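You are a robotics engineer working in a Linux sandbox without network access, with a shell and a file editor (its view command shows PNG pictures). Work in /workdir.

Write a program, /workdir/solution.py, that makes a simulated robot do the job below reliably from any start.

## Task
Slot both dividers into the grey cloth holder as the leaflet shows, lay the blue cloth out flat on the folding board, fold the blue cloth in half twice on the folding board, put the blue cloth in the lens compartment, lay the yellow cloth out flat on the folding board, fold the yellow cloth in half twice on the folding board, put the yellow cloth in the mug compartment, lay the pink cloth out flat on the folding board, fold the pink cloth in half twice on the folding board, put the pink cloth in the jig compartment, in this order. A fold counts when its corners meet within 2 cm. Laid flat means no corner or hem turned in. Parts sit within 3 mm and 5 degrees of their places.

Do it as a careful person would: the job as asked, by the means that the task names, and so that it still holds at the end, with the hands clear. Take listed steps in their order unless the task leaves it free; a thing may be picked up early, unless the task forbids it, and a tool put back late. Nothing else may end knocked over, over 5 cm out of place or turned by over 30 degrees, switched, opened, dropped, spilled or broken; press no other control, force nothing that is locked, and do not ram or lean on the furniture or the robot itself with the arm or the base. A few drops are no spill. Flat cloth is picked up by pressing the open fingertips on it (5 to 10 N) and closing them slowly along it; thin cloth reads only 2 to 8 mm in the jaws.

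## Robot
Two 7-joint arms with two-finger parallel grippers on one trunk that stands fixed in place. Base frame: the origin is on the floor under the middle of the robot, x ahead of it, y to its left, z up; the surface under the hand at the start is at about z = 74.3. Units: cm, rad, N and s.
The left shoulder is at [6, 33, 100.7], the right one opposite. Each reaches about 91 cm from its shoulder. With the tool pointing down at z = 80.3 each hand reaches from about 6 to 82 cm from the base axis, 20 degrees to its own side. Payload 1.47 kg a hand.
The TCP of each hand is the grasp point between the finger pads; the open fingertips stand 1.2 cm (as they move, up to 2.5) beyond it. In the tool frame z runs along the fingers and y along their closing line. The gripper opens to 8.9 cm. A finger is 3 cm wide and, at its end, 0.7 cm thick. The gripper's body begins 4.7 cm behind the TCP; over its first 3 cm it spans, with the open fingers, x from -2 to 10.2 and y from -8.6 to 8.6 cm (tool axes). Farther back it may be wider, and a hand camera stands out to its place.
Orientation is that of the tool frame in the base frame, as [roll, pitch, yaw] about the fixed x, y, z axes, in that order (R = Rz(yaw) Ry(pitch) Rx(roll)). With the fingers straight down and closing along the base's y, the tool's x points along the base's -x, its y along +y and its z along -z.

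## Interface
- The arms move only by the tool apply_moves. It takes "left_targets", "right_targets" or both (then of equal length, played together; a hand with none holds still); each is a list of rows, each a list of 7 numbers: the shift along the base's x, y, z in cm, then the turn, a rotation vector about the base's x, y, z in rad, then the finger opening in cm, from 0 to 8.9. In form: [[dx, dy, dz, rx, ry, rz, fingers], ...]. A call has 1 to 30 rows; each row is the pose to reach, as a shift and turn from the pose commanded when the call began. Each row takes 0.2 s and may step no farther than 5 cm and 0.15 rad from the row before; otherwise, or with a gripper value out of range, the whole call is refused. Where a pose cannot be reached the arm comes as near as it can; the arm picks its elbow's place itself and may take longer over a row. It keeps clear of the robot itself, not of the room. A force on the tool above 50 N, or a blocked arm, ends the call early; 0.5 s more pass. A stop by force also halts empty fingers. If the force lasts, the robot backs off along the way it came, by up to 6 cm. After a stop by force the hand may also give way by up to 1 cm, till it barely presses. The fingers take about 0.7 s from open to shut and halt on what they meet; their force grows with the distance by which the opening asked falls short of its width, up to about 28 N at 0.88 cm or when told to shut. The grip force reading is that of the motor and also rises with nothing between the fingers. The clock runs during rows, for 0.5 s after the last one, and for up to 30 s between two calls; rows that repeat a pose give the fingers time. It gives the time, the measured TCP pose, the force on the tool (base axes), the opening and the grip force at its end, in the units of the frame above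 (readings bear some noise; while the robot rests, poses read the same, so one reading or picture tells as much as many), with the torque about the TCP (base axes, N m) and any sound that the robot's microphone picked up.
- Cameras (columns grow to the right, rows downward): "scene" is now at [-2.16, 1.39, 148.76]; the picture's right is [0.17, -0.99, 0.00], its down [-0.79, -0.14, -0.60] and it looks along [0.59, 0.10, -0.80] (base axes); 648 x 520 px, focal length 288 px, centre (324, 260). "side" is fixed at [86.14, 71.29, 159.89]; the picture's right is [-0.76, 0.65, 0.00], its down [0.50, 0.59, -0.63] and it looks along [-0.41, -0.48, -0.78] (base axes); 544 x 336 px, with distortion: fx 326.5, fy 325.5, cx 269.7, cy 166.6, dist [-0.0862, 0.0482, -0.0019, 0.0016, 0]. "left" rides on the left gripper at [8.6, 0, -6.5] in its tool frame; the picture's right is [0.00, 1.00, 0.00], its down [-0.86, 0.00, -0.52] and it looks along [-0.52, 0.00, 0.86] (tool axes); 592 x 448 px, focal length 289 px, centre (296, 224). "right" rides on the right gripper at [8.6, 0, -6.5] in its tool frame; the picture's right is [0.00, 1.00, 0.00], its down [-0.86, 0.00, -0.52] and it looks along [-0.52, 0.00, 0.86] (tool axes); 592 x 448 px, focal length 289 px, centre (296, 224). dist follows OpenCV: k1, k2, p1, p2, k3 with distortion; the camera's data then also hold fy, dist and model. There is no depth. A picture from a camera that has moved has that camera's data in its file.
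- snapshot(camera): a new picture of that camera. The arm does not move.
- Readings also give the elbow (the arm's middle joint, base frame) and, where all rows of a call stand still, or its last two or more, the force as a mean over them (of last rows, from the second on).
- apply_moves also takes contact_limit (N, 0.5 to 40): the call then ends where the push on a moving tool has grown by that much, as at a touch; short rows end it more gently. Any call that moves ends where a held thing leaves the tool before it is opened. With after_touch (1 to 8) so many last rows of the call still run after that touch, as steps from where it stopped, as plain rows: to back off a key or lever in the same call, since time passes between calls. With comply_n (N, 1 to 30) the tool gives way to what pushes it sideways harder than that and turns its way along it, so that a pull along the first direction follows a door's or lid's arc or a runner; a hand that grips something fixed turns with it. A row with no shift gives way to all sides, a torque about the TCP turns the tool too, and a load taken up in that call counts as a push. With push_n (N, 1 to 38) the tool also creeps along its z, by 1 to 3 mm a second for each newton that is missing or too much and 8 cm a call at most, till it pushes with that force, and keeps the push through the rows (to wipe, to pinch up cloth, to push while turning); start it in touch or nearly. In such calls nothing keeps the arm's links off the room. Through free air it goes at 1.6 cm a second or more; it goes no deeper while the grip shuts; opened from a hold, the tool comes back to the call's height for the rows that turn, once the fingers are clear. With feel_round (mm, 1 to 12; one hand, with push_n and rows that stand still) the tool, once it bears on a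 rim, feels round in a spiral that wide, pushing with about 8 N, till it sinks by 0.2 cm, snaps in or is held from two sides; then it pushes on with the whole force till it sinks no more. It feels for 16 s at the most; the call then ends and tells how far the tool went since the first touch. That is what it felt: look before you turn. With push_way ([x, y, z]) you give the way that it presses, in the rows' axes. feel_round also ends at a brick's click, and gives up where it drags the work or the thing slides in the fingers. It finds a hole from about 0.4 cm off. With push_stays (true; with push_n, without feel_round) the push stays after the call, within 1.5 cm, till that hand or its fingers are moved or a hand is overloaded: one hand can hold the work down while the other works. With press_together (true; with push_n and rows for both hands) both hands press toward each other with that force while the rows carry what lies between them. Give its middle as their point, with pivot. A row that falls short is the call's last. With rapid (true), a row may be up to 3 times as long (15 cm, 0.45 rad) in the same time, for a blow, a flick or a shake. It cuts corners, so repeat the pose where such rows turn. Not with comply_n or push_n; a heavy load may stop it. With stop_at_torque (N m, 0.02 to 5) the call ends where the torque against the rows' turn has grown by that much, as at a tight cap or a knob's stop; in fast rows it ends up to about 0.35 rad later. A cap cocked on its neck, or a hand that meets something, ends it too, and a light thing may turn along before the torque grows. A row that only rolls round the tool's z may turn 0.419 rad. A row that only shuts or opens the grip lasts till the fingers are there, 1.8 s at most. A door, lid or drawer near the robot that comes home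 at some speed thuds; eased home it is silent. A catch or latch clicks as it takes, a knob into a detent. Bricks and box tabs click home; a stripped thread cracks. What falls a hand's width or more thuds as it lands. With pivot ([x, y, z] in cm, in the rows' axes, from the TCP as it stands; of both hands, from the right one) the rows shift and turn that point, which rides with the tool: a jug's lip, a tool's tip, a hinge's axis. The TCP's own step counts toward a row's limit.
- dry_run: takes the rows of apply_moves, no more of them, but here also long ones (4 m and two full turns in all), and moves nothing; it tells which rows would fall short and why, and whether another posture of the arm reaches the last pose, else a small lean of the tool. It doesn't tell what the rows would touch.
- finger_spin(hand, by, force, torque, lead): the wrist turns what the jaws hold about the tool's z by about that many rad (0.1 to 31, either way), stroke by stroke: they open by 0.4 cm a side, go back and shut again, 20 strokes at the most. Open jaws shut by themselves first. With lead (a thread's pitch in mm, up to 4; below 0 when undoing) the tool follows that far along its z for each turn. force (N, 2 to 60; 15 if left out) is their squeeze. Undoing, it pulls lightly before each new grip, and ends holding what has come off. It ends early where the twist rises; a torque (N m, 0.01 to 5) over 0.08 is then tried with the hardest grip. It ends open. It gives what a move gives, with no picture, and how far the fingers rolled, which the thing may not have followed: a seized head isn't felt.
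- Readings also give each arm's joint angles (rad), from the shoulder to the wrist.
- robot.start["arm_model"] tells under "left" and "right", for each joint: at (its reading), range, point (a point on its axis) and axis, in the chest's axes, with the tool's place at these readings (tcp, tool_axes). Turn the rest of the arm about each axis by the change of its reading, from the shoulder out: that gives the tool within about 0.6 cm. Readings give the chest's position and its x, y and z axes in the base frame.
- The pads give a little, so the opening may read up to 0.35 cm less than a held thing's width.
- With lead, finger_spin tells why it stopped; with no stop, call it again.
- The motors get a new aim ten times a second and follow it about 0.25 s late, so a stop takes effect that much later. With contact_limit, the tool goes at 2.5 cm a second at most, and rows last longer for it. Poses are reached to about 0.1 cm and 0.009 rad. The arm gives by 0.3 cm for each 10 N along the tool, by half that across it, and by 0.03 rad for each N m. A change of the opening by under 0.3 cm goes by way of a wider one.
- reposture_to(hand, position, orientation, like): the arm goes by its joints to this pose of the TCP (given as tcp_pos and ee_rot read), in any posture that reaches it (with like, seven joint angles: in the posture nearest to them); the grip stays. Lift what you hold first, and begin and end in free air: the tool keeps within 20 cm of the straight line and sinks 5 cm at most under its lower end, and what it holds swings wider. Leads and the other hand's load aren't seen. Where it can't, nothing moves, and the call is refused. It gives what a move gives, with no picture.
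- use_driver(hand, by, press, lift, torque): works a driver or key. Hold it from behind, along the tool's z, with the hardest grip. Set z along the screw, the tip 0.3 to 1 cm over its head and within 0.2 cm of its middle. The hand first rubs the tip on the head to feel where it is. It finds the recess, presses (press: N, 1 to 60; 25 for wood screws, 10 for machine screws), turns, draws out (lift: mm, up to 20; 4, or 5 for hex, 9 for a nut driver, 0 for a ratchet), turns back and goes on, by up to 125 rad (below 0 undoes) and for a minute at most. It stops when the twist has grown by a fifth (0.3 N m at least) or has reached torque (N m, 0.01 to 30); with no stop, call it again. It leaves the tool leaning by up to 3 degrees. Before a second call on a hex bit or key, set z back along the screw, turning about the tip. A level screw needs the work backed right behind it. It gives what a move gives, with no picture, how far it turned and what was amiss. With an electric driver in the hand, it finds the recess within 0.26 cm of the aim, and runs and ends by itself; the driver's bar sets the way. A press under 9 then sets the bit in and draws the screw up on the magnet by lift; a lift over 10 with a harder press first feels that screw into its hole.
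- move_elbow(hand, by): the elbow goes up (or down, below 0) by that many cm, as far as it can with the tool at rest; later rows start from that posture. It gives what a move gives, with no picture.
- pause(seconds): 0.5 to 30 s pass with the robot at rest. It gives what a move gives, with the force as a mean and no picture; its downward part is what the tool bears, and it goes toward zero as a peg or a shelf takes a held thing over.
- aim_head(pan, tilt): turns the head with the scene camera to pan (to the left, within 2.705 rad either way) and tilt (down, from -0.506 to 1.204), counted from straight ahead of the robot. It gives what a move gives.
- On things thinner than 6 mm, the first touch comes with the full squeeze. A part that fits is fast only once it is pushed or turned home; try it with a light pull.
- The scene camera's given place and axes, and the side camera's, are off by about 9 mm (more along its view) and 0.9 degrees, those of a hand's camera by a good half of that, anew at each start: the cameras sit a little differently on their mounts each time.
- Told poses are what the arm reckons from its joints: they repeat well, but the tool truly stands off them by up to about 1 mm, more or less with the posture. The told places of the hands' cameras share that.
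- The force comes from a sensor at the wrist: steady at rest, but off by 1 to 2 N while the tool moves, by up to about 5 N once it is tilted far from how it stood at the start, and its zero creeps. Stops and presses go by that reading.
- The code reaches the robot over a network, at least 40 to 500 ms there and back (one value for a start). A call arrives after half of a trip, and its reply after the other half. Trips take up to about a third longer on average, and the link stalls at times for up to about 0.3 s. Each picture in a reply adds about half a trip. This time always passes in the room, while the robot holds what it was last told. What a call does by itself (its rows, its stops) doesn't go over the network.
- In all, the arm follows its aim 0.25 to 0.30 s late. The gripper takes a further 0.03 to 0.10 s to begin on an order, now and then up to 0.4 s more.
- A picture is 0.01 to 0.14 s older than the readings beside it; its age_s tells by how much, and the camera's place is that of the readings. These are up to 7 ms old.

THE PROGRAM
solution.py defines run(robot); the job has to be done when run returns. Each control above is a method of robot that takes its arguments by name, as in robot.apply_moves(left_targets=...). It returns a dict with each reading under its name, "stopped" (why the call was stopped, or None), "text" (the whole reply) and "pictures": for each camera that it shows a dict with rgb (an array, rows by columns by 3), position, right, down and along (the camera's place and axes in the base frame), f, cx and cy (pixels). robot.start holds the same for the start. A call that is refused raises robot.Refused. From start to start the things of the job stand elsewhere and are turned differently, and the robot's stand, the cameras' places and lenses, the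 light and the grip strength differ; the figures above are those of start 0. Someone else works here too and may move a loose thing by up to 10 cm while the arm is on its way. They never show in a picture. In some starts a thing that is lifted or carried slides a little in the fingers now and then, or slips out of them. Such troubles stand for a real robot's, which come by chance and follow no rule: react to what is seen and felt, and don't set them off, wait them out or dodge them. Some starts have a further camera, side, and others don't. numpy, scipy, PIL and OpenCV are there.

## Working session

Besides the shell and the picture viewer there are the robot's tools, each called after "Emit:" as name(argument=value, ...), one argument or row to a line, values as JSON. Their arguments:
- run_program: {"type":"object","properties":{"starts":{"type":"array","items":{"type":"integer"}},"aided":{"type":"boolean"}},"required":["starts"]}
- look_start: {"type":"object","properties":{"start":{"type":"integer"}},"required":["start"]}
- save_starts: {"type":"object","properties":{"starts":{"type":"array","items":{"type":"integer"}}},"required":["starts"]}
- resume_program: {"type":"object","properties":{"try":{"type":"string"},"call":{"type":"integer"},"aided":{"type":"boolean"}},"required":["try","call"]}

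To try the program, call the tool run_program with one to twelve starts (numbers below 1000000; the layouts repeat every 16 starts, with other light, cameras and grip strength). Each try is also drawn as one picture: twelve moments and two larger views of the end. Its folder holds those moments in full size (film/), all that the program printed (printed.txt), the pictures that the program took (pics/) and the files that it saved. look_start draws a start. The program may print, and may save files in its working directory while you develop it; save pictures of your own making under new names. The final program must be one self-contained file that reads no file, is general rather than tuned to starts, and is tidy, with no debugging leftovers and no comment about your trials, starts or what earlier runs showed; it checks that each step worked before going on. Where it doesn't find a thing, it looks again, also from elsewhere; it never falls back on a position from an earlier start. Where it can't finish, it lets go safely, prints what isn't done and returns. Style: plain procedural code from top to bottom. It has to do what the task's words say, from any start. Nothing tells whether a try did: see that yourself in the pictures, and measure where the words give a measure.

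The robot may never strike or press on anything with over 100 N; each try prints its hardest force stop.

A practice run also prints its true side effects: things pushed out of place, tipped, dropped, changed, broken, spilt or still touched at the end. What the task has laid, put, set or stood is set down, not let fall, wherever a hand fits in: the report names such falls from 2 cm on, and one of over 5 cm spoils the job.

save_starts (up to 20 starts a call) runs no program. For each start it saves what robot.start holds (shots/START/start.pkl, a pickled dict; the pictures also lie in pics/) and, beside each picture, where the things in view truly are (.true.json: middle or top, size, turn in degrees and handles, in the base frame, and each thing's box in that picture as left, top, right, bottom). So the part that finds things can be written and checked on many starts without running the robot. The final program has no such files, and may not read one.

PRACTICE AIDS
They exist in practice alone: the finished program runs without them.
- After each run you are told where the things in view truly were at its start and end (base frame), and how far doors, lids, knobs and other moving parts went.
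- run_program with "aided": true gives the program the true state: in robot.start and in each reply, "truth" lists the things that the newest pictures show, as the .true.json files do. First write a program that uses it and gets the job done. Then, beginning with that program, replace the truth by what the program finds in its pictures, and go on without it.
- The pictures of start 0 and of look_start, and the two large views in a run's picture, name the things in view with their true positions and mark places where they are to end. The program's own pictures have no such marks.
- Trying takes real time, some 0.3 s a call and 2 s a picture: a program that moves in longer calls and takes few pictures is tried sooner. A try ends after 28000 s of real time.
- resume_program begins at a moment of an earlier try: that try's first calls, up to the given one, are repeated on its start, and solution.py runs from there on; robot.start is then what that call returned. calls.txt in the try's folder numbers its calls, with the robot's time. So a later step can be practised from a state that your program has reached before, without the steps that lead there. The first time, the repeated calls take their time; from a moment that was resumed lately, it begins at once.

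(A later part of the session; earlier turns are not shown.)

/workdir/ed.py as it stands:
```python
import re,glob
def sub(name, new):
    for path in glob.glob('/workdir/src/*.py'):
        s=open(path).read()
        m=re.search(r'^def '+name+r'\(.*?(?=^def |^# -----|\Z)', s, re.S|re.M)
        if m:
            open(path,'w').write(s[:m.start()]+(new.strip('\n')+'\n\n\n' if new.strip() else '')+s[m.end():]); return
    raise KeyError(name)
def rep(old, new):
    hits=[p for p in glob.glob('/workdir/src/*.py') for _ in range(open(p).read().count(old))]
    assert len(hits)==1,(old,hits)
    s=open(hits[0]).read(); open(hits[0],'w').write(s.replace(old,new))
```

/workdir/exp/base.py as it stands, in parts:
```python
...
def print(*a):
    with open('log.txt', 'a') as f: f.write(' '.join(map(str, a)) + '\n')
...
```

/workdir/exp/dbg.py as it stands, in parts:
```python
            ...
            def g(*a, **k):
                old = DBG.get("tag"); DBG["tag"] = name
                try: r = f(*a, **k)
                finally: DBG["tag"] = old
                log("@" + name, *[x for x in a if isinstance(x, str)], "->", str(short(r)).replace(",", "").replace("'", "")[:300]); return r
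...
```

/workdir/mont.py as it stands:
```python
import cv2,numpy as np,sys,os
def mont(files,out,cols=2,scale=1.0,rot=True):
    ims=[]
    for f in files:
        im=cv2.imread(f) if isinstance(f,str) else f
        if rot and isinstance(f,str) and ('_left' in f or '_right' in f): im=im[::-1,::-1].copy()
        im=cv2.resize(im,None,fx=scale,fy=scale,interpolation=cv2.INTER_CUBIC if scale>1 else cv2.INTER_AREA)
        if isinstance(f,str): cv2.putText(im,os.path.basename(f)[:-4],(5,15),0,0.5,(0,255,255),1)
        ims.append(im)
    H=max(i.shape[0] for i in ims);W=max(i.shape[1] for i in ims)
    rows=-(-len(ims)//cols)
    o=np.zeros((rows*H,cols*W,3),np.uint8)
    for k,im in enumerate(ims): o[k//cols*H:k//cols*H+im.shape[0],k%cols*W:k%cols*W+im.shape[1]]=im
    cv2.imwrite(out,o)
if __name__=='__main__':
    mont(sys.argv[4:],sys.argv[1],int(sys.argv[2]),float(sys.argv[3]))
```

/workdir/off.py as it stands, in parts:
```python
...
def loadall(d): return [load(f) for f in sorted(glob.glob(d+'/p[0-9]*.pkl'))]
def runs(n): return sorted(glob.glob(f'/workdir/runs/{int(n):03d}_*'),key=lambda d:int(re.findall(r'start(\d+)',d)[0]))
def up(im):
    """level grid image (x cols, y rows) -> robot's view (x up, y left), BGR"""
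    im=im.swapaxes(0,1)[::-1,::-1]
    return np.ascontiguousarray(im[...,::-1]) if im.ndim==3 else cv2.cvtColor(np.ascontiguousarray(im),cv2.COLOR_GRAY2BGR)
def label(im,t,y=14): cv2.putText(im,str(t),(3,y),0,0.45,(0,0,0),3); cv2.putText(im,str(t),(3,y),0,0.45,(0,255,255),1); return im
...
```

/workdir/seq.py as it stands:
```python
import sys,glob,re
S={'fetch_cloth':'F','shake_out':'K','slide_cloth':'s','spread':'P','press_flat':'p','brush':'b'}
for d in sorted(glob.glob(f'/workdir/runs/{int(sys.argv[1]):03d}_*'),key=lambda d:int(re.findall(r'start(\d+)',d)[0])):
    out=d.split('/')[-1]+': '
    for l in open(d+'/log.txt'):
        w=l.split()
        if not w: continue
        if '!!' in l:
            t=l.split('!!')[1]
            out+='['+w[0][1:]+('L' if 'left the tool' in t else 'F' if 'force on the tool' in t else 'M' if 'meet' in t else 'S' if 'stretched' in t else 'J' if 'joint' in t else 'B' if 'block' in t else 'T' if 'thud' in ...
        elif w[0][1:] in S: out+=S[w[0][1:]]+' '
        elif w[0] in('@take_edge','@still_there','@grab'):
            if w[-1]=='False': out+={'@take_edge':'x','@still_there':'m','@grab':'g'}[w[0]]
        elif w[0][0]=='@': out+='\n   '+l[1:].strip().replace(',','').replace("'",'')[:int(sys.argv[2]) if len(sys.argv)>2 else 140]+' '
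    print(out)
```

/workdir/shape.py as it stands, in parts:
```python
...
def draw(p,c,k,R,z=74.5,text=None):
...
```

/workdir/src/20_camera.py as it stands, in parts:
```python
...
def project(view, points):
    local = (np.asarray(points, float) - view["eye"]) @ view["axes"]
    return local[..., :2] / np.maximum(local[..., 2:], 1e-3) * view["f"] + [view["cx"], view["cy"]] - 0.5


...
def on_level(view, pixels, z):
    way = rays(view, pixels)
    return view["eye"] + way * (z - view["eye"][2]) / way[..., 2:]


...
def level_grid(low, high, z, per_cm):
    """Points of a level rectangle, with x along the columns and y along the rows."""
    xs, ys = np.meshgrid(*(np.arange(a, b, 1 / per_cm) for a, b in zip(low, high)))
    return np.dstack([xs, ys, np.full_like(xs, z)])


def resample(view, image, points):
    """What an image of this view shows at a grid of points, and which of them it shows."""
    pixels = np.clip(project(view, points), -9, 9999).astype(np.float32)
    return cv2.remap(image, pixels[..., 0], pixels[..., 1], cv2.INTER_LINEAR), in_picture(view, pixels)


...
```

Emit:
run_program(
  starts=[0,1,2,15,4,5,6,7,8,45,10,11],
  aided=true,
)

```text
start 0: the program ran to its end; ended at 904 s after 442 calls; force stops 0; side effects: none; picture: runs/017_start0/film.png
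truly, at the start (base frame, cm): green divider middle [69.0, 13.5, 76.6], turned -90.0 degrees; orange divider middle [73.0, 13.5, 76.6], turned -90.0 degrees; blue cloth middle [42.8, 45.5, 75.4], its own corners [[47.9, 37.5, 75.8], [54.5, 53.0, 74.2], [35.3, 55.5, 74.1], [33.3, 38.0, 74.4]], 47% lying open; folding board top [50.0, 13.5, 74.3], turned 90.0 degrees; lens compartment top [43.9, -14.9, 74.4], turned 90.0 degrees; yellow cloth middle [54.8, 43.5, 75.5], its own corners [[49.5, 34.4, 74.1], [58.7, 34.6, 74.1], [60.0, 50.8, 74.1], [49.6, 49.2, 74.1]], 31% lying open; mug compartment top [43.9, -32.1, 74.4], turned 90.0 degrees; pink cloth middle [71.1, 47.4, 75.2], its own corners [[81.6, 38.5, 74.7], [78.9, 58.6, 74.1], [64.4, 56.0, 74.1], [61.1, 38.3, 74.1]], 51% lying open; jig compartment top [61.1, -14.9, 74.4], turned 90.0 degrees
truly, at the end (base frame, cm): green divider middle [52.5, -23.5, 76.6], turned -90.0 degrees; orange divider middle [52.6, -23.5, 76.6], turned -180.0 degrees; blue cloth middle [45.2, -13.2, 75.8], its own corners [[43.2, -6.9, 78.7], [49.7, -3.4, 80.5], [36.1, -7.0, 74.5], [38.3, -23.0, 74.5]], 35% lying open; folding board top [50.0, 13.5, 74.3], turned 90.0 degrees; lens compartment top [43.9, -14.9, 74.4], turned 90.0 degrees; yellow cloth middle [43.2, -32.4, 75.0], its own corners [[38.4, -27.2, 76.7], [38.1, -26.4, 75.5], [37.5, -25.5, 75.9], [37.1, -26.9, 75.8]], 28% lying open; mug compartment top [43.9, -32.1, 74.4], turned 90.0 degrees; pink cloth middle [50.0, 13.2, 74.8], its own corners [[62.5, 7.8, 74.4], [56.4, 23.9, 74.4], [37.2, 13.6, 74.4], [39.2, 1.3, 74.9]], 75% lying open; jig compartment top [61.1, -14.9, 74.4], turned 90.0 degrees; leaflet middle [88.6, 15.2, 87.3], turned -96.0 degrees

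start 1: the program ran to its end; ended at 1140 s after 581 calls; force stops 0; side effects: none; picture: runs/017_start1/film.png
truly, at the start (base frame, cm): green divider middle [69.0, -1.5, 76.6], turned -90.0 degrees; orange divider middle [77.2, 0.7, 76.2], turned -89.0 degrees; blue cloth middle [42.3, 26.6, 75.4], its own corners [[49.4, 18.3, 74.1], [53.6, 33.0, 77.0], [33.2, 36.2, 74.1], [31.7, 15.2, 74.2]], 53% lying open; folding board top [50.0, -1.5, 74.3], turned 90.0 degrees; lens compartment top [43.9, -29.9, 74.4], turned 90.0 degrees; yellow cloth middle [54.8, 28.6, 75.5], its own corners [[49.1, 19.6, 74.1], [58.7, 19.6, 74.1], [60.0, 35.8, 74.1], [49.7, 34.2, 74.1]], 31% lying open; mug compartment top [43.9, -47.1, 74.4], turned 90.0 degrees; pink cloth middle [73.4, 33.4, 74.1], its own corners [[85.0, 18.2, 74.1], [88.5, 44.0, 74.2], [62.5, 47.7, 74.1], [59.8, 22.5, 76.7]], 100% lying open; jig compartment top [61.1, -29.9, 74.4], turned 90.0 degrees
truly, at the end (base frame, cm): green divider middle [52.5, -38.6, 76.6], turned -90.0 degrees; orange divider middle [52.6, -38.5, 76.6], turned -180.0 degrees; blue cloth middle [41.3, -30.8, 76.5], its own corners [[39.1, -22.6, 75.7], [36.1, -23.0, 74.5], [32.5, -31.9, 75.2], [32.7, -31.7, 78.7]], 37% lying open; folding board top [50.0, -1.5, 74.3], turned 90.0 degrees; lens compartment top [43.9, -29.9, 74.4], turned 90.0 degrees; yellow cloth middle [43.5, -47.6, 75.0], its own corners [[36.6, -42.7, 76.9], [37.5, -41.3, 75.9], [38.9, -40.9, 74.8], [37.2, -42.7, 74.7]], 26% lying open; mug compartment top [43.9, -47.1, 74.4], turned 90.0 degrees; pink cloth middle [60.3, -32.1, 75.5], its own corners [[56.5, -24.8, 75.7], [58.6, -24.0, 74.9], [56.3, -24.6, 75.4], [55.3, -27.3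, 74.5]], 26% lying open; jig compartment top [61.1, -29.9, 74.4], turned 90.0 degrees

start 2: the program ran to its end; ended at 844 s after 434 calls; force stops 0; side effects: none; picture: runs/017_start2/film.png
truly, at the start (base frame, cm): green divider middle [59.0, -21.5, 76.6], turned -90.0 degrees; orange divider middle [63.0, -21.5, 76.6], turned -90.0 degrees; blue cloth middle [33.3, 11.3, 75.5], its own corners [[40.1, 2.5, 77.0], [45.5, 19.4, 74.2], [25.6, 20.7, 74.1], [27.1, 0.8, 74.3]], 44% lying open; folding board top [40.0, -21.5, 74.3], turned 90.0 degrees; lens compartment top [33.9, -49.9, 74.4], turned 90.0 degrees; yellow cloth middle [44.8, 8.5, 75.5], its own corners [[39.1, -0.5, 74.1], [48.6, -0.4, 74.1], [50.0, 15.8, 74.1], [39.6, 14.1, 74.1]], 31% lying open; mug compartment top [33.9, -67.1, 74.4], turned 90.0 degrees; pink cloth middle [63.1, 11.5, 74.2], its own corners [[75.2, -3.1, 74.1], [77.8, 22.6, 74.2], [51.7, 25.6, 74.1], [49.7, 0.0, 76.1]], 100% lying open; jig compartment top [51.1, -49.9, 74.4], turned 90.0 degrees; leaflet middle [75.1, -25.8, 87.3], turned -92.0 degrees
truly, at the end (base frame, cm): green divider middle [42.5, -58.5, 76.6], turned -90.0 degrees; orange divider middle [42.5, -58.5, 76.6], turned 180.0 degrees; blue cloth middle [34.4, -49.8, 75.0], its own corners [[40.9, -46.8, 75.3], [35.3, -48.3, 74.5], [39.1, -42.7, 74.8], [38.2, -42.9, 75.5]], 27% lying open; folding board top [40.0, -21.5, 74.3], turned 90.0 degrees; lens compartment top [33.9, -49.9, 74.4], turned 90.0 degrees; yellow cloth middle [33.3, -68.5, 75.8], its own corners [[40.3, -60.7, 74.5], [38.8, -60.4, 75.8], [40.4, -72.7, 74.6], [36.8, -69.6, 74.8]], 27% lying open; mug compartment top [33.9, -67.1, 74.4], turned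 90.0 degrees; pink cloth middle [50.7, -48.7, 74.9], its own corners [[56.6, -42.1, 75.6], [57.1, -43.8, 76.2], [55.8, -41.6, 74.5], [55.2, -42.6, 74.8]], 28% lying open; jig compartment top [51.1, -49.9, 74.4], turned 90.0 degrees; leaflet middle [75.1, -25.8, 87.3], turned -92.0 degrees

start 15: the program ran to its end; ended at 985 s after 506 calls; force stops 0; side effects: none; picture: runs/017_start15/film.png
truly, at the start (base frame, cm): green divider middle [74.0, 2.9, 76.6], turned -90.0 degrees; orange divider middle [78.0, 3.5, 76.6], turned -90.0 degrees; blue cloth middle [50.0, 34.2, 76.0], its own corners [[56.5, 25.9, 74.1], [60.2, 42.3, 75.9], [43.0, 44.4, 76.2], [41.4, 22.9, 74.1]], 49% lying open; folding board top [55.0, 3.5, 74.3], turned 90.0 degrees; lens compartment top [48.9, -24.9, 74.4], turned 90.0 degrees; yellow cloth middle [59.8, 33.5, 75.5], its own corners [[54.3, 24.5, 74.1], [63.7, 24.6, 74.1], [65.0, 40.8, 74.1], [54.6, 39.2, 74.1]], 31% lying open; mug compartment top [48.9, -42.1, 74.4], turned 90.0 degrees; pink cloth middle [75.5, 34.7, 75.2], its own corners [[86.0, 25.6, 74.7], [84.2, 45.5, 74.1], [66.3, 43.2, 74.1], [67.4, 24.5, 74.1]], 51% lying open; jig compartment top [66.1, -24.9, 74.4], turned 90.0 degrees
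truly, at the end (base frame, cm): green divider middle [57.5, -33.5, 76.6], turned -90.0 degrees; orange divider middle [57.5, -33.4, 76.6], turned -180.0 degrees; blue cloth middle [52.3, -25.5, 75.7], its own corners [[45.2, -21.3, 75.6], [54.9, -21.4, 74.7], [56.3, -19.3, 76.8], [50.2, -26.6, 75.2]], 23% lying open; folding board top [55.0, 3.5, 74.3], turned 90.0 degrees; lens compartment top [48.9, -24.9, 74.4], turned 90.0 degrees; yellow cloth middle [49.4, -41.6, 75.0], its own corners [[43.1, -37.0, 75.7], [47.1, -34.1, 75.2], [44.5, -34.1, 75.6], [46.1, -33.7, 75.6]], 28% lying open; mug compartment top [48.9, -42.1, 74.4], turned 90.0 degrees; pink cloth middle [55.7, 2.8, 74.5], its own corners [[42.8, 16.2, 74.6], [42.4, -8.6, 74.4], [67.8, -10.1, 74.4], [64.4, 12.2, 74.4]], 99% lying open; jig compartment top [66.1, -24.9, 74.4], turned 90.0 degrees

start 4: the program ran to its end; ended at 892 s after 454 calls; force stops 0; side effects: none; picture: runs/017_start4/film.png
truly, at the start (base frame, cm): green divider middle [64.0, -6.5, 76.6], turned -90.0 degrees; orange divider middle [67.9, -6.8, 76.6], turned -90.0 degrees; blue cloth middle [35.3, 20.9, 75.2], its own corners [[38.3, 11.7, 74.1], [44.9, 29.6, 76.2], [28.0, 30.6, 74.1], [25.9, 11.8, 74.3]], 50% lying open; folding board top [45.0, -6.5, 74.3], turned 90.0 degrees; lens compartment top [38.9, -34.9, 74.4], turned 90.0 degrees; yellow cloth middle [49.8, 23.5, 75.5], its own corners [[44.6, 14.4, 74.1], [53.7, 14.6, 74.1], [55.0, 30.8, 74.1], [44.6, 29.2, 74.1]], 31% lying open; mug compartment top [38.9, -52.1, 74.4], turned 90.0 degrees; pink cloth middle [69.0, 25.9, 74.1], its own corners [[83.0, 12.9, 74.1], [82.2, 38.8, 74.2], [55.9, 38.3, 74.1], [56.7, 12.6, 74.2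]], 100% lying open; jig compartment top [56.1, -34.9, 74.4], turned 90.0 degrees; leaflet middle [82.6, -12.2, 87.3], turned -94.0 degrees
truly, at the end (base frame, cm): green divider middle [47.5, -43.5, 76.6], turned -90.0 degrees; orange divider middle [47.6, -43.4, 76.6], turned -180.0 degrees; blue cloth middle [40.1, -32.8, 76.1], its own corners [[41.9, -21.9, 81.5], [33.4, -27.0, 75.3], [30.6, -41.9, 74.5], [43.0, -25.7, 80.8]], 33% lying open; folding board top [45.0, -6.5, 74.3], turned 90.0 degrees; lens compartment top [38.9, -34.9, 74.4], turned 90.0 degrees; yellow cloth middle [38.5, -53.2, 75.1], its own corners [[30.8, -51.2, 76.2], [34.0, -47.7, 76.2], [32.9, -46.8, 75.8], [31.1, -48.3, 74.5]], 28% lying open; mug compartment top [38.9, -52.1, 74.4], turned 90.0 degrees; pink cloth middle [55.5, -34.8, 75.1], its own corners [[47.8, -33.1, 76.5], [51.0, -28.8, 76.8], [48.4, -31.2, 75.3], [49.2, -28.0, 74.5]], 29% lying open; jig compartment top [56.1, -34.9, 74.4], turned 90.0 degrees; leaflet middle [82.6, -12.2, 87.3], turned -94.0 degrees

start 5: the program ran to its end; ended at 773 s after 371 calls; force stops 0; side effects: none; picture: runs/017_start5/film.png
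truly, at the start (base frame, cm): green divider middle [64.0, 3.5, 76.6], turned -90.0 degrees; orange divider middle [68.0, 3.5, 76.6], turned -90.0 degrees; blue cloth middle [35.7, 30.3, 75.4], its own corners [[42.7, 25.4, 74.1], [43.9, 39.5, 76.7], [27.9, 39.1, 74.1], [29.2, 20.8, 74.1]], 44% lying open; folding board top [45.0, 3.5, 74.3], turned 90.0 degrees; lens compartment top [38.9, -24.9, 74.4], turned 90.0 degrees; yellow cloth middle [49.8, 33.5, 75.5], its own corners [[44.1, 24.5, 74.1], [53.7, 24.6, 74.1], [55.0, 40.8, 74.1], [44.6, 39.2, 74.1]], 31% lying open; mug compartment top [38.9, -42.1, 74.4], turned 90.0 degrees; pink cloth middle [65.0, 32.4, 75.5], its own corners [[60.4, 24.2, 74.1], [67.0, 21.6, 74.2], [68.9, 42.7, 74.3], [59.6, 39.9, 74.1]], 32% lying open; jig compartment top [56.1, -24.9, 74.4], turned 90.0 degrees; leaflet middle [82.9, -2.6, 87.3], turned -90.0 degrees
truly, at the end (base frame, cm): green divider middle [47.5, -33.5, 76.6], turned -90.0 degrees; orange divider middle [47.5, -33.5, 76.6], turned 180.0 degrees; blue cloth middle [38.2, -25.2, 75.2], its own corners [[30.8, -18.8, 75.6], [30.7, -19.9, 74.5], [30.8, -21.0, 74.5], [35.7, -20.6, 75.4]], 28% lying open; folding board top [45.0, 3.5, 74.3], turned 90.0 degrees; lens compartment top [38.9, -24.9, 74.4], turned 90.0 degrees; yellow cloth middle [45.7, 3.3, 74.5], its own corners [[32.9, 16.6, 74.4], [35.5, -5.8, 74.4], [57.5, -9.9, 75.0], [57.4, 14.6, 74.4]], 99% lying open; mug compartment top [38.9, -42.1, 74.4], turned 90.0 degrees; pink cloth middle [64.9, 32.3, 75.5], its own corners [[61.2, 23.8, 74.1], [67.0, 21.5, 74.2], [69.0, 42.7, 74.3], [59.7, 39.9, 74.1]], 32% lying open; jig compartment top [56.1, -24.9, 74.4], turned 90.0 degrees; leaflet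 middle [82.9, -2.6, 87.3], turned -90.0 degrees

start 6: the program ran to its end; ended at 1145 s after 531 calls; force stops 0; side effects: none; picture: runs/017_start6/film.png
truly, at the start (base frame, cm): green divider middle [69.0, 3.5, 76.6], turned -90.0 degrees; orange divider middle [73.0, 3.5, 76.6], turned -90.0 degrees; blue cloth middle [42.0, 37.3, 75.3], its own corners [[48.7, 29.5, 74.1], [53.2, 46.7, 74.4], [34.3, 47.0, 76.3], [33.0, 29.3, 74.4]], 50% lying open; folding board top [50.0, 3.5, 74.3], turned 90.0 degrees; lens compartment top [43.9, -24.9, 74.4], turned 90.0 degrees; yellow cloth middle [54.8, 33.5, 75.5], its own corners [[49.1, 24.5, 74.1], [58.7, 24.6, 74.1], [60.0, 40.8, 74.1], [49.6, 39.2, 74.1]], 31% lying open; mug compartment top [43.9, -42.1, 74.4], turned 90.0 degrees; pink cloth middle [73.8, 37.6, 75.2], its own corners [[82.4, 28.5, 74.1], [82.2, 48.0, 74.1], [66.2, 46.8, 74.1], [63.6, 29.1, 74.1]], 50% lying open; jig compartment top [61.1, -24.9, 74.4], turned 90.0 degrees
truly, at the end (base frame, cm): green divider middle [52.5, -33.5, 76.6], turned -90.0 degrees; orange divider middle [52.6, -33.5, 76.6], turned 180.0 degrees; blue cloth middle [43.3, -25.2, 75.0], its own corners [[37.4, -17.6, 75.7], [46.2, -25.7, 74.5], [35.6, -25.1, 75.7], [40.7, -19.6, 74.7]], 31% lying open; folding board top [50.0, 3.5, 74.3], turned 90.0 degrees; lens compartment top [43.9, -24.9, 74.4], turned 90.0 degrees; yellow cloth middle [46.8, -42.0, 76.1], its own corners [[39.4, -36.1, 76.0], [40.0, -35.9, 74.5], [44.5, -47.1, 74.9], [42.1, -48.0, 74.6]], 23% lying open; mug compartment top [43.9, -42.1, 74.4], turned 90.0 degrees; pink cloth middle [61.5, -24.0, 74.9], its own corners [[55.8, -17.0, 75.8], [56.5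, -17.0, 74.7], [56.1, -16.8, 74.6], [57.5, -19.1, 75.7]], 27% lying open; jig compartment top [61.1, -24.9, 74.4], turned 90.0 degrees

start 7: the program ran to its end; ended at 1004 s after 485 calls; force stops 0; side effects: none; picture: runs/017_start7/film.png
truly, at the start (base frame, cm): green divider middle [64.0, -1.5, 76.6], turned -90.0 degrees; orange divider middle [68.0, -1.5, 76.6], turned -90.0 degrees; blue cloth middle [37.6, 30.0, 75.6], its own corners [[44.1, 23.2, 76.3], [49.0, 38.5, 75.2], [30.2, 40.3, 75.3], [28.9, 19.4, 74.8]], 44% lying open; folding board top [45.0, -1.5, 74.3], turned 90.0 degrees; lens compartment top [38.9, -29.9, 74.4], turned 90.0 degrees; yellow cloth middle [49.8, 28.5, 75.5], its own corners [[44.1, 19.5, 74.1], [53.7, 19.6, 74.1], [55.0, 35.8, 74.1], [44.6, 34.2, 74.1]], 31% lying open; mug compartment top [38.9, -47.1, 74.4], turned 90.0 degrees; pink cloth middle [67.1, 31.9, 75.2], its own corners [[75.2, 23.7, 74.6], [74.8, 41.8, 74.1], [57.6, 40.5, 74.1], [57.9, 22.5, 74.1]], 47% lying open; jig compartment top [56.1, -29.9, 74.4], turned 90.0 degrees
truly, at the end (base frame, cm): green divider middle [47.5, -38.5, 76.6], turned -90.0 degrees; orange divider middle [47.5, -38.5, 76.6], turned -180.0 degrees; blue cloth middle [40.9, -29.4, 75.4], its own corners [[34.6, -21.6, 76.8], [36.9, -22.1, 74.5], [44.4, -38.2, 74.5], [42.2, -21.6, 75.4]], 29% lying open; folding board top [45.0, -1.5, 74.3], turned 90.0 degrees; lens compartment top [38.9, -29.9, 74.4], turned 90.0 degrees; yellow cloth middle [41.3, -44.8, 76.7], its own corners [[32.9, -51.5, 75.0], [43.8, -38.9, 79.1], [41.2, -30.8, 77.7], [35.0, -40.3, 77.5]], 40% lying open; mug compartment top [38.9, -47.1, 74.4], turned 90.0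 degrees; pink cloth middle [55.3, -30.0, 75.1], its own corners [[48.0, -30.6, 79.1], [51.9, -22.2, 75.3], [49.3, -23.6, 76.7], [51.1, -24.8, 74.5]], 30% lying open; jig compartment top [56.1, -29.9, 74.4], turned 90.0 degrees

start 8: the program ran to its end; ended at 727 s after 358 calls; force stops 0; side effects: none; picture: runs/017_start8/film.png
truly, at the start (base frame, cm): green divider middle [64.0, 3.5, 76.6], turned -90.0 degrees; orange divider middle [68.0, 3.5, 76.6], turned -90.0 degrees; blue cloth middle [39.4, 35.0, 75.8], its own corners [[47.2, 26.9, 74.3], [49.6, 44.0, 75.1], [32.3, 44.8, 76.7], [32.8, 24.0, 74.2]], 47% lying open; folding board top [45.0, 3.5, 74.3], turned 90.0 degrees; lens compartment top [38.9, -24.9, 74.4], turned 90.0 degrees; yellow cloth middle [49.8, 33.5, 75.5], its own corners [[44.5, 24.3, 74.1], [53.7, 24.6, 74.1], [55.0, 40.8, 74.1], [44.6, 39.2, 74.1]], 31% lying open; mug compartment top [38.9, -42.1, 74.4], turned 90.0 degrees; pink cloth middle [65.4, 33.6, 75.3], its own corners [[74.3, 23.5, 74.1], [73.8, 44.3, 74.1], [57.9, 42.8, 74.1], [55.9, 25.4, 74.1]], 50% lying open; jig compartment top [56.1, -24.9, 74.4], turned 90.0 degrees; leaflet middle [81.6, -9.6, 87.3], turned -92.0 degrees
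truly, at the end (base frame, cm): green divider middle [47.5, -33.5, 76.6], turned -90.0 degrees; orange divider middle [47.6, -33.5, 76.6], turned 180.0 degrees; blue cloth middle [39.4, -23.8, 75.0], its own corners [[34.7, -16.6, 75.6], [33.4, -17.6, 74.7], [33.2, -16.9, 74.5], [34.9, -18.5, 76.6]], 28% lying open; folding board top [45.0, 3.5, 74.3], turned 90.0 degrees; lens compartment top [38.9, -24.9, 74.4], turned 90.0 degrees; yellow cloth middle [45.5, 2.8, 74.6], its own corners [[32.2, 15.2, 74.7], [35.8, -8.4, 74.4], [57.9, -9.7, 74.7], [57.1, 15.7, 74.6]], 98% lying open; mug compartment top [38.9, -42.1, 74.4], turned 90.0 degrees; pink cloth middle [65.4, 33.5, 75.2], its own corners [[74.3, 23.5, 74.1], [73.8, 44.3, 74.1], [57.9, 42.8, 74.1], [56.8, 23.2, 74.1]], 51% lying open; jig compartment top [56.1, -24.9, 74.4], turned 90.0 degrees; leaflet middle [81.6, -9.6, 87.3], turned -92.0 degrees

start 45: the program ran to its end; ended at 1212 s after 512 calls; force stops 0; side effects: none; picture: runs/017_start45/film.png
truly, at the start (base frame, cm): green divider middle [59.0, -31.5, 76.6], turned -90.0 degrees; orange divider middle [63.0, -31.5, 76.6], turned -90.0 degrees; blue cloth middle [34.0, 3.1, 75.6], its own corners [[41.7, -4.7, 76.8], [45.8, 12.1, 74.1], [25.0, 10.7, 75.1], [26.9, -10.1, 74.3]], 52% lying open; folding board top [40.0, -31.5, 74.3], turned 90.0 degrees; lens compartment top [33.9, -59.9, 74.4], turned 90.0 degrees; yellow cloth middle [44.8, -1.5, 75.5], its own corners [[39.0, -10.5, 74.1], [48.7, -10.4, 74.1], [50.0, 5.8, 74.1], [39.6, 4.1, 74.1]], 31% lying open; mug compartment top [33.9, -77.1, 74.4], turned 90.0 degrees; pink cloth middle [60.9, 2.3, 75.3], its own corners [[67.2, -5.5, 75.4],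 [72.4, 10.6, 74.1], [51.2, 9.8, 74.4], [50.9, -7.6, 74.1]], 48% lying open; jig compartment top [51.1, -59.9, 74.4], turned 90.0 degrees
truly, at the end (base frame, cm): green divider middle [42.5, -68.5, 76.6], turned -90.0 degrees; orange divider middle [42.4, -68.5, 76.6], turned 180.0 degrees; blue cloth middle [34.6, -60.9, 75.3], its own corners [[42.9, -59.6, 79.3], [33.5, -62.6, 74.5], [40.4, -55.0, 74.5], [37.1, -58.4, 76.3]], 26% lying open; folding board top [40.0, -31.5, 74.3], turned 90.0 degrees; lens compartment top [33.9, -59.9, 74.4], turned 90.0 degrees; yellow cloth middle [34.4, -77.7, 75.1], its own corners [[42.2, -75.9, 77.2], [40.4, -72.3, 74.6], [40.7, -72.2, 75.2], [41.6, -73.3, 74.5]], 28% lying open; mug compartment top [33.9, -77.1, 74.4], turned 90.0 degrees; pink cloth middle [38.2, -31.6, 74.6], its own corners [[52.4, -42.5, 75.3], [50.9, -22.3, 74.4], [25.8, -18.8, 74.4], [27.5, -43.0, 74.4]], 87% lying open; jig compartment top [51.1, -59.9, 74.4], turned 90.0 degrees; leaflet middle [79.0, -22.8, 87.3], turned -83.0 degrees

start 10: the program ran to its end; ended at 1157 s after 489 calls; force stops 0; side effects: none; picture: runs/017_start10/film.png
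truly, at the start (base frame, cm): green divider middle [64.0, 3.5, 76.6], turned -90.0 degrees; orange divider middle [70.3, 3.2, 76.2], turned -91.0 degrees; blue cloth middle [38.0, 36.1, 75.3], its own corners [[45.8, 27.2, 76.0], [50.5, 44.4, 74.7], [31.5, 46.6, 74.1], [31.0, 23.9, 74.8]], 52% lying open; folding board top [45.0, 3.5, 74.3], turned 90.0 degrees; lens compartment top [38.9, -24.9, 74.4], turned 90.0 degrees; yellow cloth middle [49.8, 33.5, 75.5], its own corners [[44.0, 24.5, 74.1], [53.7, 24.6, 74.1], [55.0, 40.8, 74.1], [44.6, 39.2, 74.1]], 31% lying open; mug compartment top [38.9, -42.1, 74.4], turned 90.0 degrees; pink cloth middle [65.1, 35.2, 75.3], its own corners [[73.9, 25.0, 74.1], [73.3, 45.8, 74.1], [57.2, 44.5, 74.1], [55.6, 27.6, 74.1]], 50% lying open; jig compartment top [56.1, -24.9, 74.4], turned 90.0 degrees
truly, at the end (base frame, cm): green divider middle [47.5, -33.4, 76.6], turned -90.0 degrees; orange divider middle [47.3, -33.4, 78.9], turned 180.0 degrees; blue cloth middle [38.4, -24.7, 75.0], its own corners [[35.0, -17.5, 76.3], [31.3, -18.1, 75.4], [33.6, -17.5, 74.6], [34.1, -20.5, 75.5]], 29% lying open; folding board top [45.0, 3.5, 74.3], turned 90.0 degrees; lens compartment top [38.9, -24.9, 74.4], turned 90.0 degrees; yellow cloth middle [40.4, -41.9, 75.3], its own corners [[36.0, -34.9, 77.4], [36.7, -34.6, 75.4], [35.3, -35.5, 74.5], [36.8, -50.4, 74.5]], 29% lying open; mug compartment top [38.9, -42.1, 74.4], turned 90.0 degrees; pink cloth middle [44.0, 6.1, 74.8], its own corners [[52.2, -9.9, 75.0], [55.1, 15.2, 75.3], [43.1, 20.2, 75.6], [32.9, 1.2, 74.4]], 77% lying open; jig compartment top [56.1, -24.9, 74.4], turned 90.0 degrees; leaflet middle [82.4, 2.2, 87.3], turned -89.0 degrees

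start 11: the program ran to its end; ended at 857 s after 438 calls; force stops 1, the hardest at 50 N; side effects: none; picture: runs/017_start11/film.png
truly, at the start (base frame, cm): green divider middle [64.0, 3.5, 76.6], turned -90.0 degrees; orange divider middle [68.0, 3.5, 76.6], turned -90.0 degrees; blue cloth middle [36.4, 34.9, 75.3], its own corners [[41.1, 26.5, 74.4], [48.0, 43.2, 74.9], [29.7, 45.4, 76.1], [30.5, 22.5, 74.1]], 52% lying open; folding board top [45.0, 3.5, 74.3], turned 90.0 degrees; lens compartment top [38.9, -24.9, 74.4], turned 90.0 degrees; yellow cloth middle [49.8, 33.5, 75.5], its own corners [[44.3, 24.4, 74.1], [53.7, 24.6, 74.1], [55.0, 40.8, 74.1], [44.6, 39.2, 74.1]], 31% lying open; mug compartment top [38.9, -42.1, 74.4], turned 90.0 degrees; pink cloth middle [66.9, 37.7, 75.2], its own corners [[75.6, 28.6, 74.1], [74.6, 48.1, 74.1], [59.5, 46.9, 74.1], [56.8, 28.6, 74.1]], 50% lying open; jig compartment top [56.1, -24.9, 74.4], turned 90.0 degrees
truly, at the end (base frame, cm): green divider middle [47.5, -33.5, 76.6], turned -90.0 degrees; orange divider middle [47.5, -33.5, 76.6], turned -180.0 degrees; blue cloth middle [38.7, -24.6, 74.9], its own corners [[35.4, -16.7, 76.4], [35.3, -17.7, 75.6], [35.6, -17.6, 74.5], [35.2, -21.8, 76.0]], 27% lying open; folding board top [45.0, 3.5, 74.3], turned 90.0 degrees; lens compartment top [38.9, -24.9, 74.4], turned 90.0 degrees; yellow cloth middle [38.8, -41.6, 75.0], its own corners [[31.8, -37.0, 76.0], [38.2, -35.8, 75.0], [35.6, -34.8, 75.5], [33.8, -34.5, 74.7]], 25% lying open; mug compartment top [38.9, -42.1, 74.4], turned 90.0 degrees; pink cloth middle [55.4, -26.4, 76.0], its own corners [[47.7, -26.4, 76.8], [46.3, -30.0, 79.1], [51.5, -16.7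, 76.2], [51.2, -17.5, 75.3]], 36% lying open; jig compartment top [56.1, -24.9, 74.4], turned 90.0 degrees
```

```bash
cd /workdir && python3 seq.py 17 | tr -d '\n' | sed 's/017_/\n/g; s/   */ /g' && cat > marks.py <<'EOF'
import json,glob,sys,re,numpy as np
np.set_printoptions(precision=1,suppress=True,linewidth=220)
def trials(n):
    T={}
    for d in sorted(glob.glob(f'/workdir/runs/{int(n):03d}_*'),key=lambda d:int(re.findall(r'start(\d+)',d)[0])):
        try: L=[json.loads(l) for l in open(d+'/marks.jsonl')]
        except FileNotFoundError: continue
        for m in L:
            m['K']=np.array(m['K']); T.setdefault((m['start'],m['c'][0]+str(m.get('round',''))),{})[m['stage'],m['tag']]=m
    return T
def order(t):
    """indices: bottom-left, top-left, top-right, bottom-right (after fold 1)"""
    m=t['L','end']; K=m['K']; h=m['hem']
    return [int(np.argmax(K[:,0]*sx+K[:,1]*sy)) for sx,sy in ((h,1),(-h,1),(-h,-1),(h,-1))]
def f(v): return ' '.join('%4.1f'%x for x in np.ravel(v))
EOF
cat > /tmp/a.py <<'EOF'
import sys; sys.path.insert(0,'/workdir')
from marks import *
print('\nflat: far z, near z | fold1 top-bottom (along fold, outward, z) L, R: opened | end | bottom moved')
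for k,t in trials(17).items():
    if ('F1','opened') not in t: continue
    o=order(t); h=t['L','end']['hem']; g=lambda s,tag:t[s,tag]['K'][o]*[h,1,1]
    D=lambda K:f(K[1]-K[0])+' ,'+f((K[2]-K[3])*[1,-1,1])
    print('%2d%s'%k,t['L','end']['V']['pin'],f(g('L','end')[:,2]),'|',D(g('F1','opened')),'|',D(g('F1','end')),'|',f((g('F1','opened')-g('L','end'))[[0,3],:2]))
EOF
python3 /tmp/a.py
```

```text
start0: blue 173.6 F P yellow 402.9 F P P pink 704.0 F s P s s s s s FAIL it would not lie flat 
start1: blue 169.2 F s P yellow 413.0 F P P pink 705.8 F s xP P s P P 
start2: blue 167.1 F P yellow 380.0 F P pink 609.3 F s P 
start4: blue 168.6 F s P yellow 414.9 F P pink 644.1 F s P 
start5: blue 181.0 F P yellow 419.9 F P s P s P s P FAIL it would not lie flat 
start6: blue 186.7 F s [123L]P yellow 453.4 F P s P pink 796.7 F s P s P 
start7: blue 176.5 F s P yellow 431.0 F P s P pink 758.1 F s P 
start8: blue 176.6 F s P yellow 418.6 F P s P s s s P FAIL it would not lie flat 
start10: blue 200.6 F P yellow 466.6 F P s P pink 830.0 F s P s xP P s s FAIL it would not lie flat 
start11: blue 169.2 F s yellow 341.2 F P pink 552.3 F s P [347F]P 
start15: blue 178.0 F s P yellow 431.2 F P pink 656.0 F s P s P P s P FAIL it would not lie flat 
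start45: blue 208.5 F P s yellow 491.8 F P s P pink 848.5 F s P s P s P s FAIL it would not lie flat 
flat: far z, near z | fold1 top-bottom (along fold, outward, z) L, R: opened | end | bottom moved
 0b 0  0.1  0.1  0.8  0.3 | -1.5 -0.1  1.3 , 0.5 -0.1 -0.2 | -0.6 -0.1  1.3 , 0.8 -0.2 -0.2 |  0.1  0.1  0.4  0.1
 0y 1  0.8  0.1  1.4  0.1 | -2.1  0.0  0.4 ,-1.2 -0.7  0.7 | -0.7  0.0  0.6 ,-1.1 -0.5  0.7 |  0.1  0.1  0.2 -0.4
 1b 0  0.1  0.1  0.4  0.5 | -2.5 -0.5  0.4 ,-3.0 -0.9  1.3 | -2.3 -0.3  0.2 ,-1.8 -0.2  0.5 | -1.8  0.7  1.2  0.1
 1y 1  0.1  0.1  1.0  0.1 | -0.4 -0.2  1.5 ,-0.9 -1.3  1.1 |  0.3 -0.2  1.1 ,-0.7 -0.3  0.8 | -0.4 -0.6  0.1 -0.6
 1p 1  0.2  0.1  0.6  0.1 | -1.2 -1.1  1.9 ,-1.7 -0.0  0.4 |  0.0 -0.8  1.6 ,-1.6  0.2  0.4 |  0.1 -0.1  0.3  0.1
 2b 0  0.1  0.1  1.0  0.9 | -0.6 -0.4  0.8 ,-0.8 -0.3 -0.1 | -0.4 -0.3  0.8 ,-0.8 -0.3  0.1 |  1.1 -0.1 -0.1 -0.2
 2y 1  0.2  0.2  0.1  0.1 | -5.4 -0.8  1.6 ,-2.6 -0.8  2.5 | -0.9  0.2  0.9 , 1.5 -1.0  0.2 |  1.3  0.0 -0.2  0.1
 2p 1  0.1  0.9  0.1  1.1 | -2.2 -0.9  1.5 ,-0.6 -0.3  1.0 | -1.6 -0.2  0.7 , 0.5 -0.6  1.3 |  1.2 -0.3 -0.5 -0.2
 4b 1  0.8  0.1  0.1  0.2 | -1.2 -0.6  1.0 ,-1.6 -1.0  1.5 |  0.1 -0.4  1.0 ,-1.3 -0.3  1.4 | -0.5  0.4  0.6 -0.7
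 4y 1  0.1  0.1  0.5  1.0 | -1.5 -0.2  1.5 ,-1.9  0.3  0.1 | -0.6 -0.2  1.0 ,-1.8  0.4 -0.1 |  0.3 -0.1  0.3 -0.1
 4p 1  0.1  0.1  1.2  0.1 | -0.8 -1.1  1.6 ,-2.2 -0.3  1.4 |  0.4 -1.0  1.0 ,-1.9  0.4  0.5 |  0.2  1.4  0.7  0.0
 5b 1  0.1  1.2  0.1  0.9 | -4.4 -0.4  2.1 ,-3.9 -0.0  0.5 |  1.3 -1.6 -0.1 , 3.7 -0.8  0.3 |  3.1 -0.8  0.0 -0.7
 6b 1  0.5  0.1  0.1  0.1 | -1.2 -0.6  1.1 ,-2.3 -0.4  1.7 |  0.1 -0.6  1.2 ,-0.5  0.2  1.4 | -0.1  0.2  0.3  0.0
 6y 1  0.8  2.3  0.1  0.1 |  0.7 -3.0 -0.2 ,-1.7  0.4  2.1 |  0.7 -0.8  0.3 , 1.3  0.1  0.3 |  0.2  0.0  0.0 -0.1
 6p 0  0.2  0.9  0.5  0.9 | -1.0 -0.5  0.7 , 2.2  0.5  1.4 | -0.5  0.0  0.4 , 3.2  0.2  0.1 |  0.2 -0.2  0.5 -0.5
 7b 1  0.2  0.1  0.4  0.1 |  0.7 -0.6  0.9 ,-1.4 -0.9  1.3 |  1.5 -0.4  0.5 ,-1.0 -1.0  1.9 | -0.4 -0.8  0.4  0.0
 7y 1  0.4  0.1  0.6  1.4 | -0.8 -0.4  1.4 ,-1.1 -0.3 -0.1 |  0.2 -0.4  1.0 ,-1.0  0.1 -0.4 | -0.4  0.3  1.3  0.4
 7p 0  0.1  0.1  0.1  0.1 | -0.5 -1.0  2.5 ,-2.3 -0.0  1.4 |  0.9 -1.0  1.7 ,-1.3  0.3  1.3 |  1.4  0.8  0.5  0.1
 8b 1  0.1  1.5  0.1  0.1 |  0.2 -2.3  0.1 , 0.3 -0.3  2.3 |  0.8 -1.2  0.1 , 1.0 -0.3  1.5 | -0.4  0.0  1.0  0.0
10b 1  0.5  0.2  0.4  1.0 | -2.7 -1.6  1.4 ,-4.9  0.2 -0.8 |  1.5 -1.1  0.4 , 1.6 -0.1  0.6 | -0.1  0.6  0.2  0.2
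10y 0  0.9  0.3  1.0  0.1 | -2.5 -0.4  0.7 , 0.1 -0.0  0.5 | -1.7 -0.3  0.8 , 0.4 -0.1  0.3 |  0.3  0.4  0.5  0.1
11b 1  0.2  0.2  0.2  0.2 | -0.6 -1.0  1.4 , 1.6  2.2  1.8 |  0.2 -0.7  1.3 , 3.6  1.8  0.9 | -0.4  0.2  0.2  0.2
11y 0  0.3  0.2  0.3  0.7 | -3.8 -0.8  1.0 ,-4.3 -0.8  1.3 | -0.3 -0.6  1.5 ,-6.2 -1.2 -0.2 | -0.2  0.7  0.8  0.2
11p 1  1.0  0.3  1.0  0.4 | -1.0 -0.7  1.1 ,-1.1 -0.1  0.0 |  0.3 -0.5  0.6 ,-1.0  0.1 -0.1 | -0.4  0.1  1.6  0.4
15b 1  0.7  0.1  0.1  0.1 | -0.2 -0.9  1.2 ,-2.6 -0.3  1.2 |  1.5 -1.0  0.9 ,-2.1  0.4  1.6 | -1.0 -0.1  1.3  0.2
15y 1  0.1  0.2  0.1  0.1 | -1.0 -0.3  1.3 ,-2.4 -0.7  1.6 |  0.1 -0.3  1.1 ,-1.0 -0.1  0.9 | -0.6  0.0  0.9  0.3
45b 1  0.1  0.2  0.1  0.3 | -3.1  0.2  1.6 ,-2.2 -2.6  0.1 |  1.1 -0.2  0.0 ,-0.3 -2.8  1.3 |  0.1 -0.1 -0.2  0.0
45y 0  0.2  0.8  0.1  0.1 | -2.3  0.7  0.1 ,-1.0 -0.6  1.6 | -1.0  0.8  0.8 ,-0.4 -0.6  1.1 | -0.1 -0.2  0.2  0.1
```

```bash
cd /workdir && cat > stages.py <<'EOF'
from off import *
# stages.py run starts stage-list cols px : last far look of each stage per cloth
def crop(p,c,k,R,z=74.7,dots=True):
    t=p['T'].get(c+' cloth'); cen=np.array(t['centre'][:2]) if t else on_level(p,np.array([296,160.]),74.3)[:2]
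    R=np.array(R); im=up(resample(p,p['rgb'],level_grid(cen-R,cen+R-1e-3,z,k))[0]); im=np.clip(255*(im/255.)**0.8,0,255).astype(np.uint8)
    n=np.array(im.shape[:2])
    if t and dots:
        for q in t['own_corners']:
            u=(n-1-(on_level(p,project(p,q),z)[:2]-(cen-R))*k)[::-1]*8
            cv2.circle(im,(int(u[0]),int(u[1])),12,(0,255,0) if q[2]>74.75 else (255,255,255),-1,cv2.LINE_AA,3)
    return label(im,f"{p['file'].split('start')[-1][:-4]} {p['tag'][:4]}")
def lasts(d):
    L={}
    for p in loadall(d):
        if p['tag'] and p['camera']!='scene' and p['eye'][2]>97: L[p['tag']]=p
    return L
if __name__=='__main__':
    ims=[]; k=float(sys.argv[5]); R=[float(x) for x in sys.argv[6].split(',')]
    for d in runs(sys.argv[1]):
        if sys.argv[2]!='all' and d.split('start')[-1] not in sys.argv[2].split(','): continue
        for tag,p in lasts(d).items():
            if tag.split()[0] in sys.argv[3].split(','): ims.append(crop(p,tag.split()[1],k,R))
    mont(ims,'/workdir/view/a.png',int(sys.argv[4]),1)
EOF
python3 stages.py 17 0,1,2,4,6,7,15 F1,F2,S 9 6.3 10,14.5
```

```text
(no output)
```

View /workdir/view/a.png

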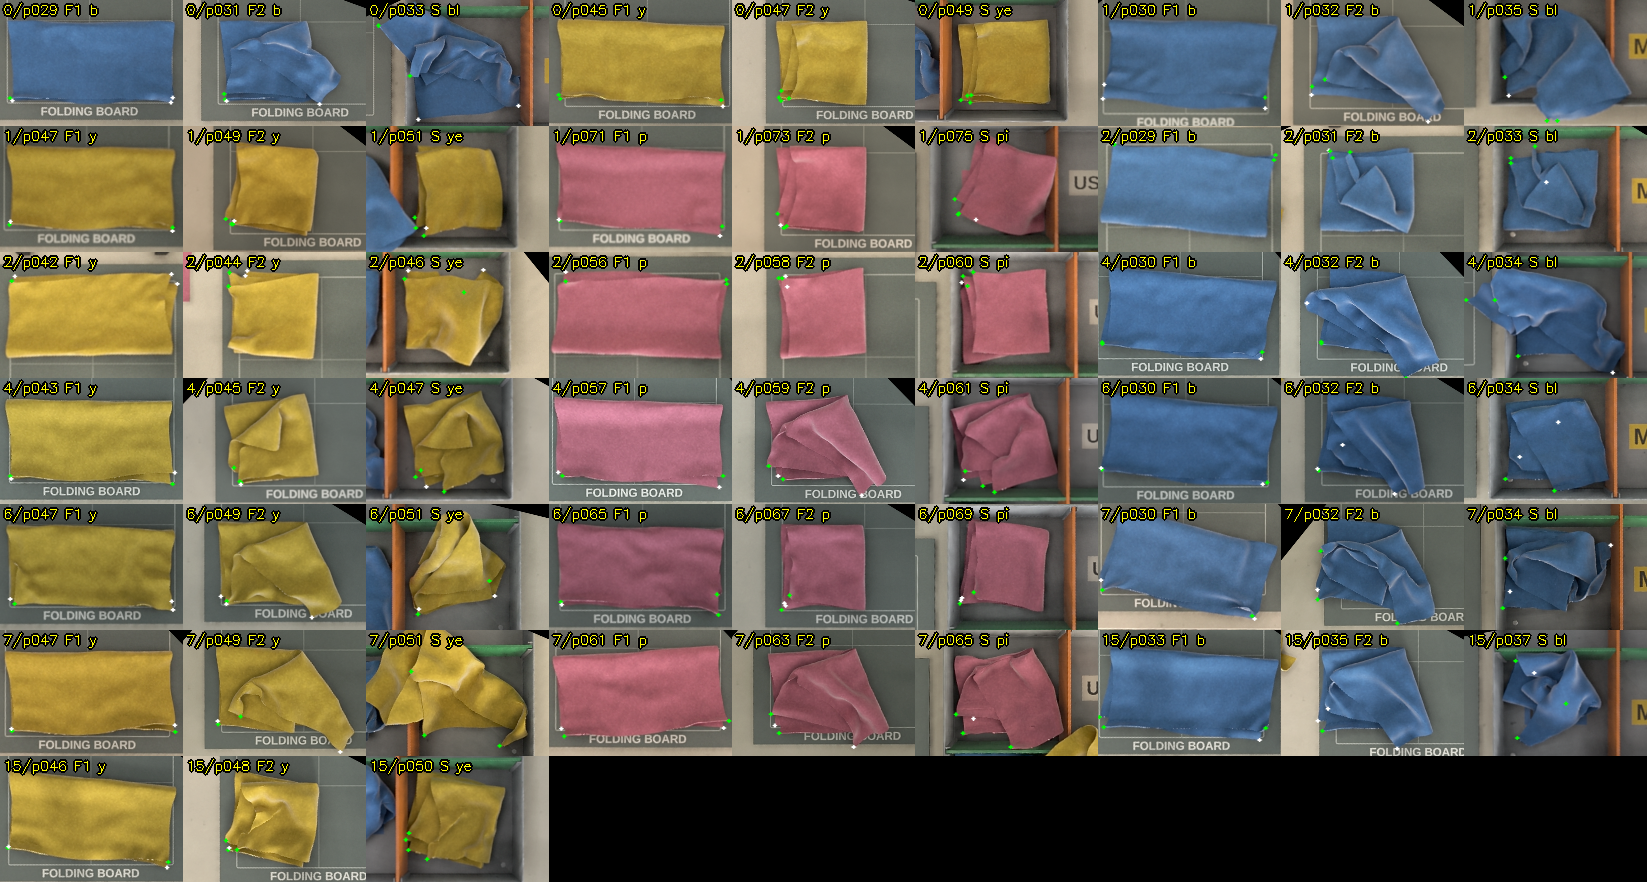

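```bash
cd /workdir
cat > flat.py <<'EOF'
from shape import *
# flat.py run 5y,8y cols px
ims=[]; cols=int(sys.argv[3])
for s in sys.argv[2].split(','):
    P=[p for p in loadall(f'/workdir/runs/{int(sys.argv[1]):03d}_start{s[:-1]}') if p['tag'] and p['tag'][:3]=='L '+s[-1] and p['camera']!='scene' and p['eye'][2]>100]
    row=[draw(p,p['tag'].split()[1],float(sys.argv[4]),20) for p in P]
    ims+=row if len(sys.argv)>5 else (row+[row[0]*0]*cols)[:cols]
mont(ims,'/workdir/view/a.png',cols,1)
EOF
python3 flat.py 17 5y,8y,15p,45p,0p,10p 8 5
```

```text
Traceback (most recent call last):
  File "/workdir/flat.py", line 6, in <module>
    row=[draw(p,p['tag'].split()[1],float(sys.argv[4]),20) for p in P]
         ~~~~^^^^^^^^^^^^^^^^^^^^^^^^^^^^^^^^^^^^^^^^^^^^^
  File "/workdir/shape.py", line 12, in draw
    for e in edges_of(o,C):
             ~~~~~~~~^^^^^
TypeError: edges_of() takes 1 positional argument but 2 were given
```

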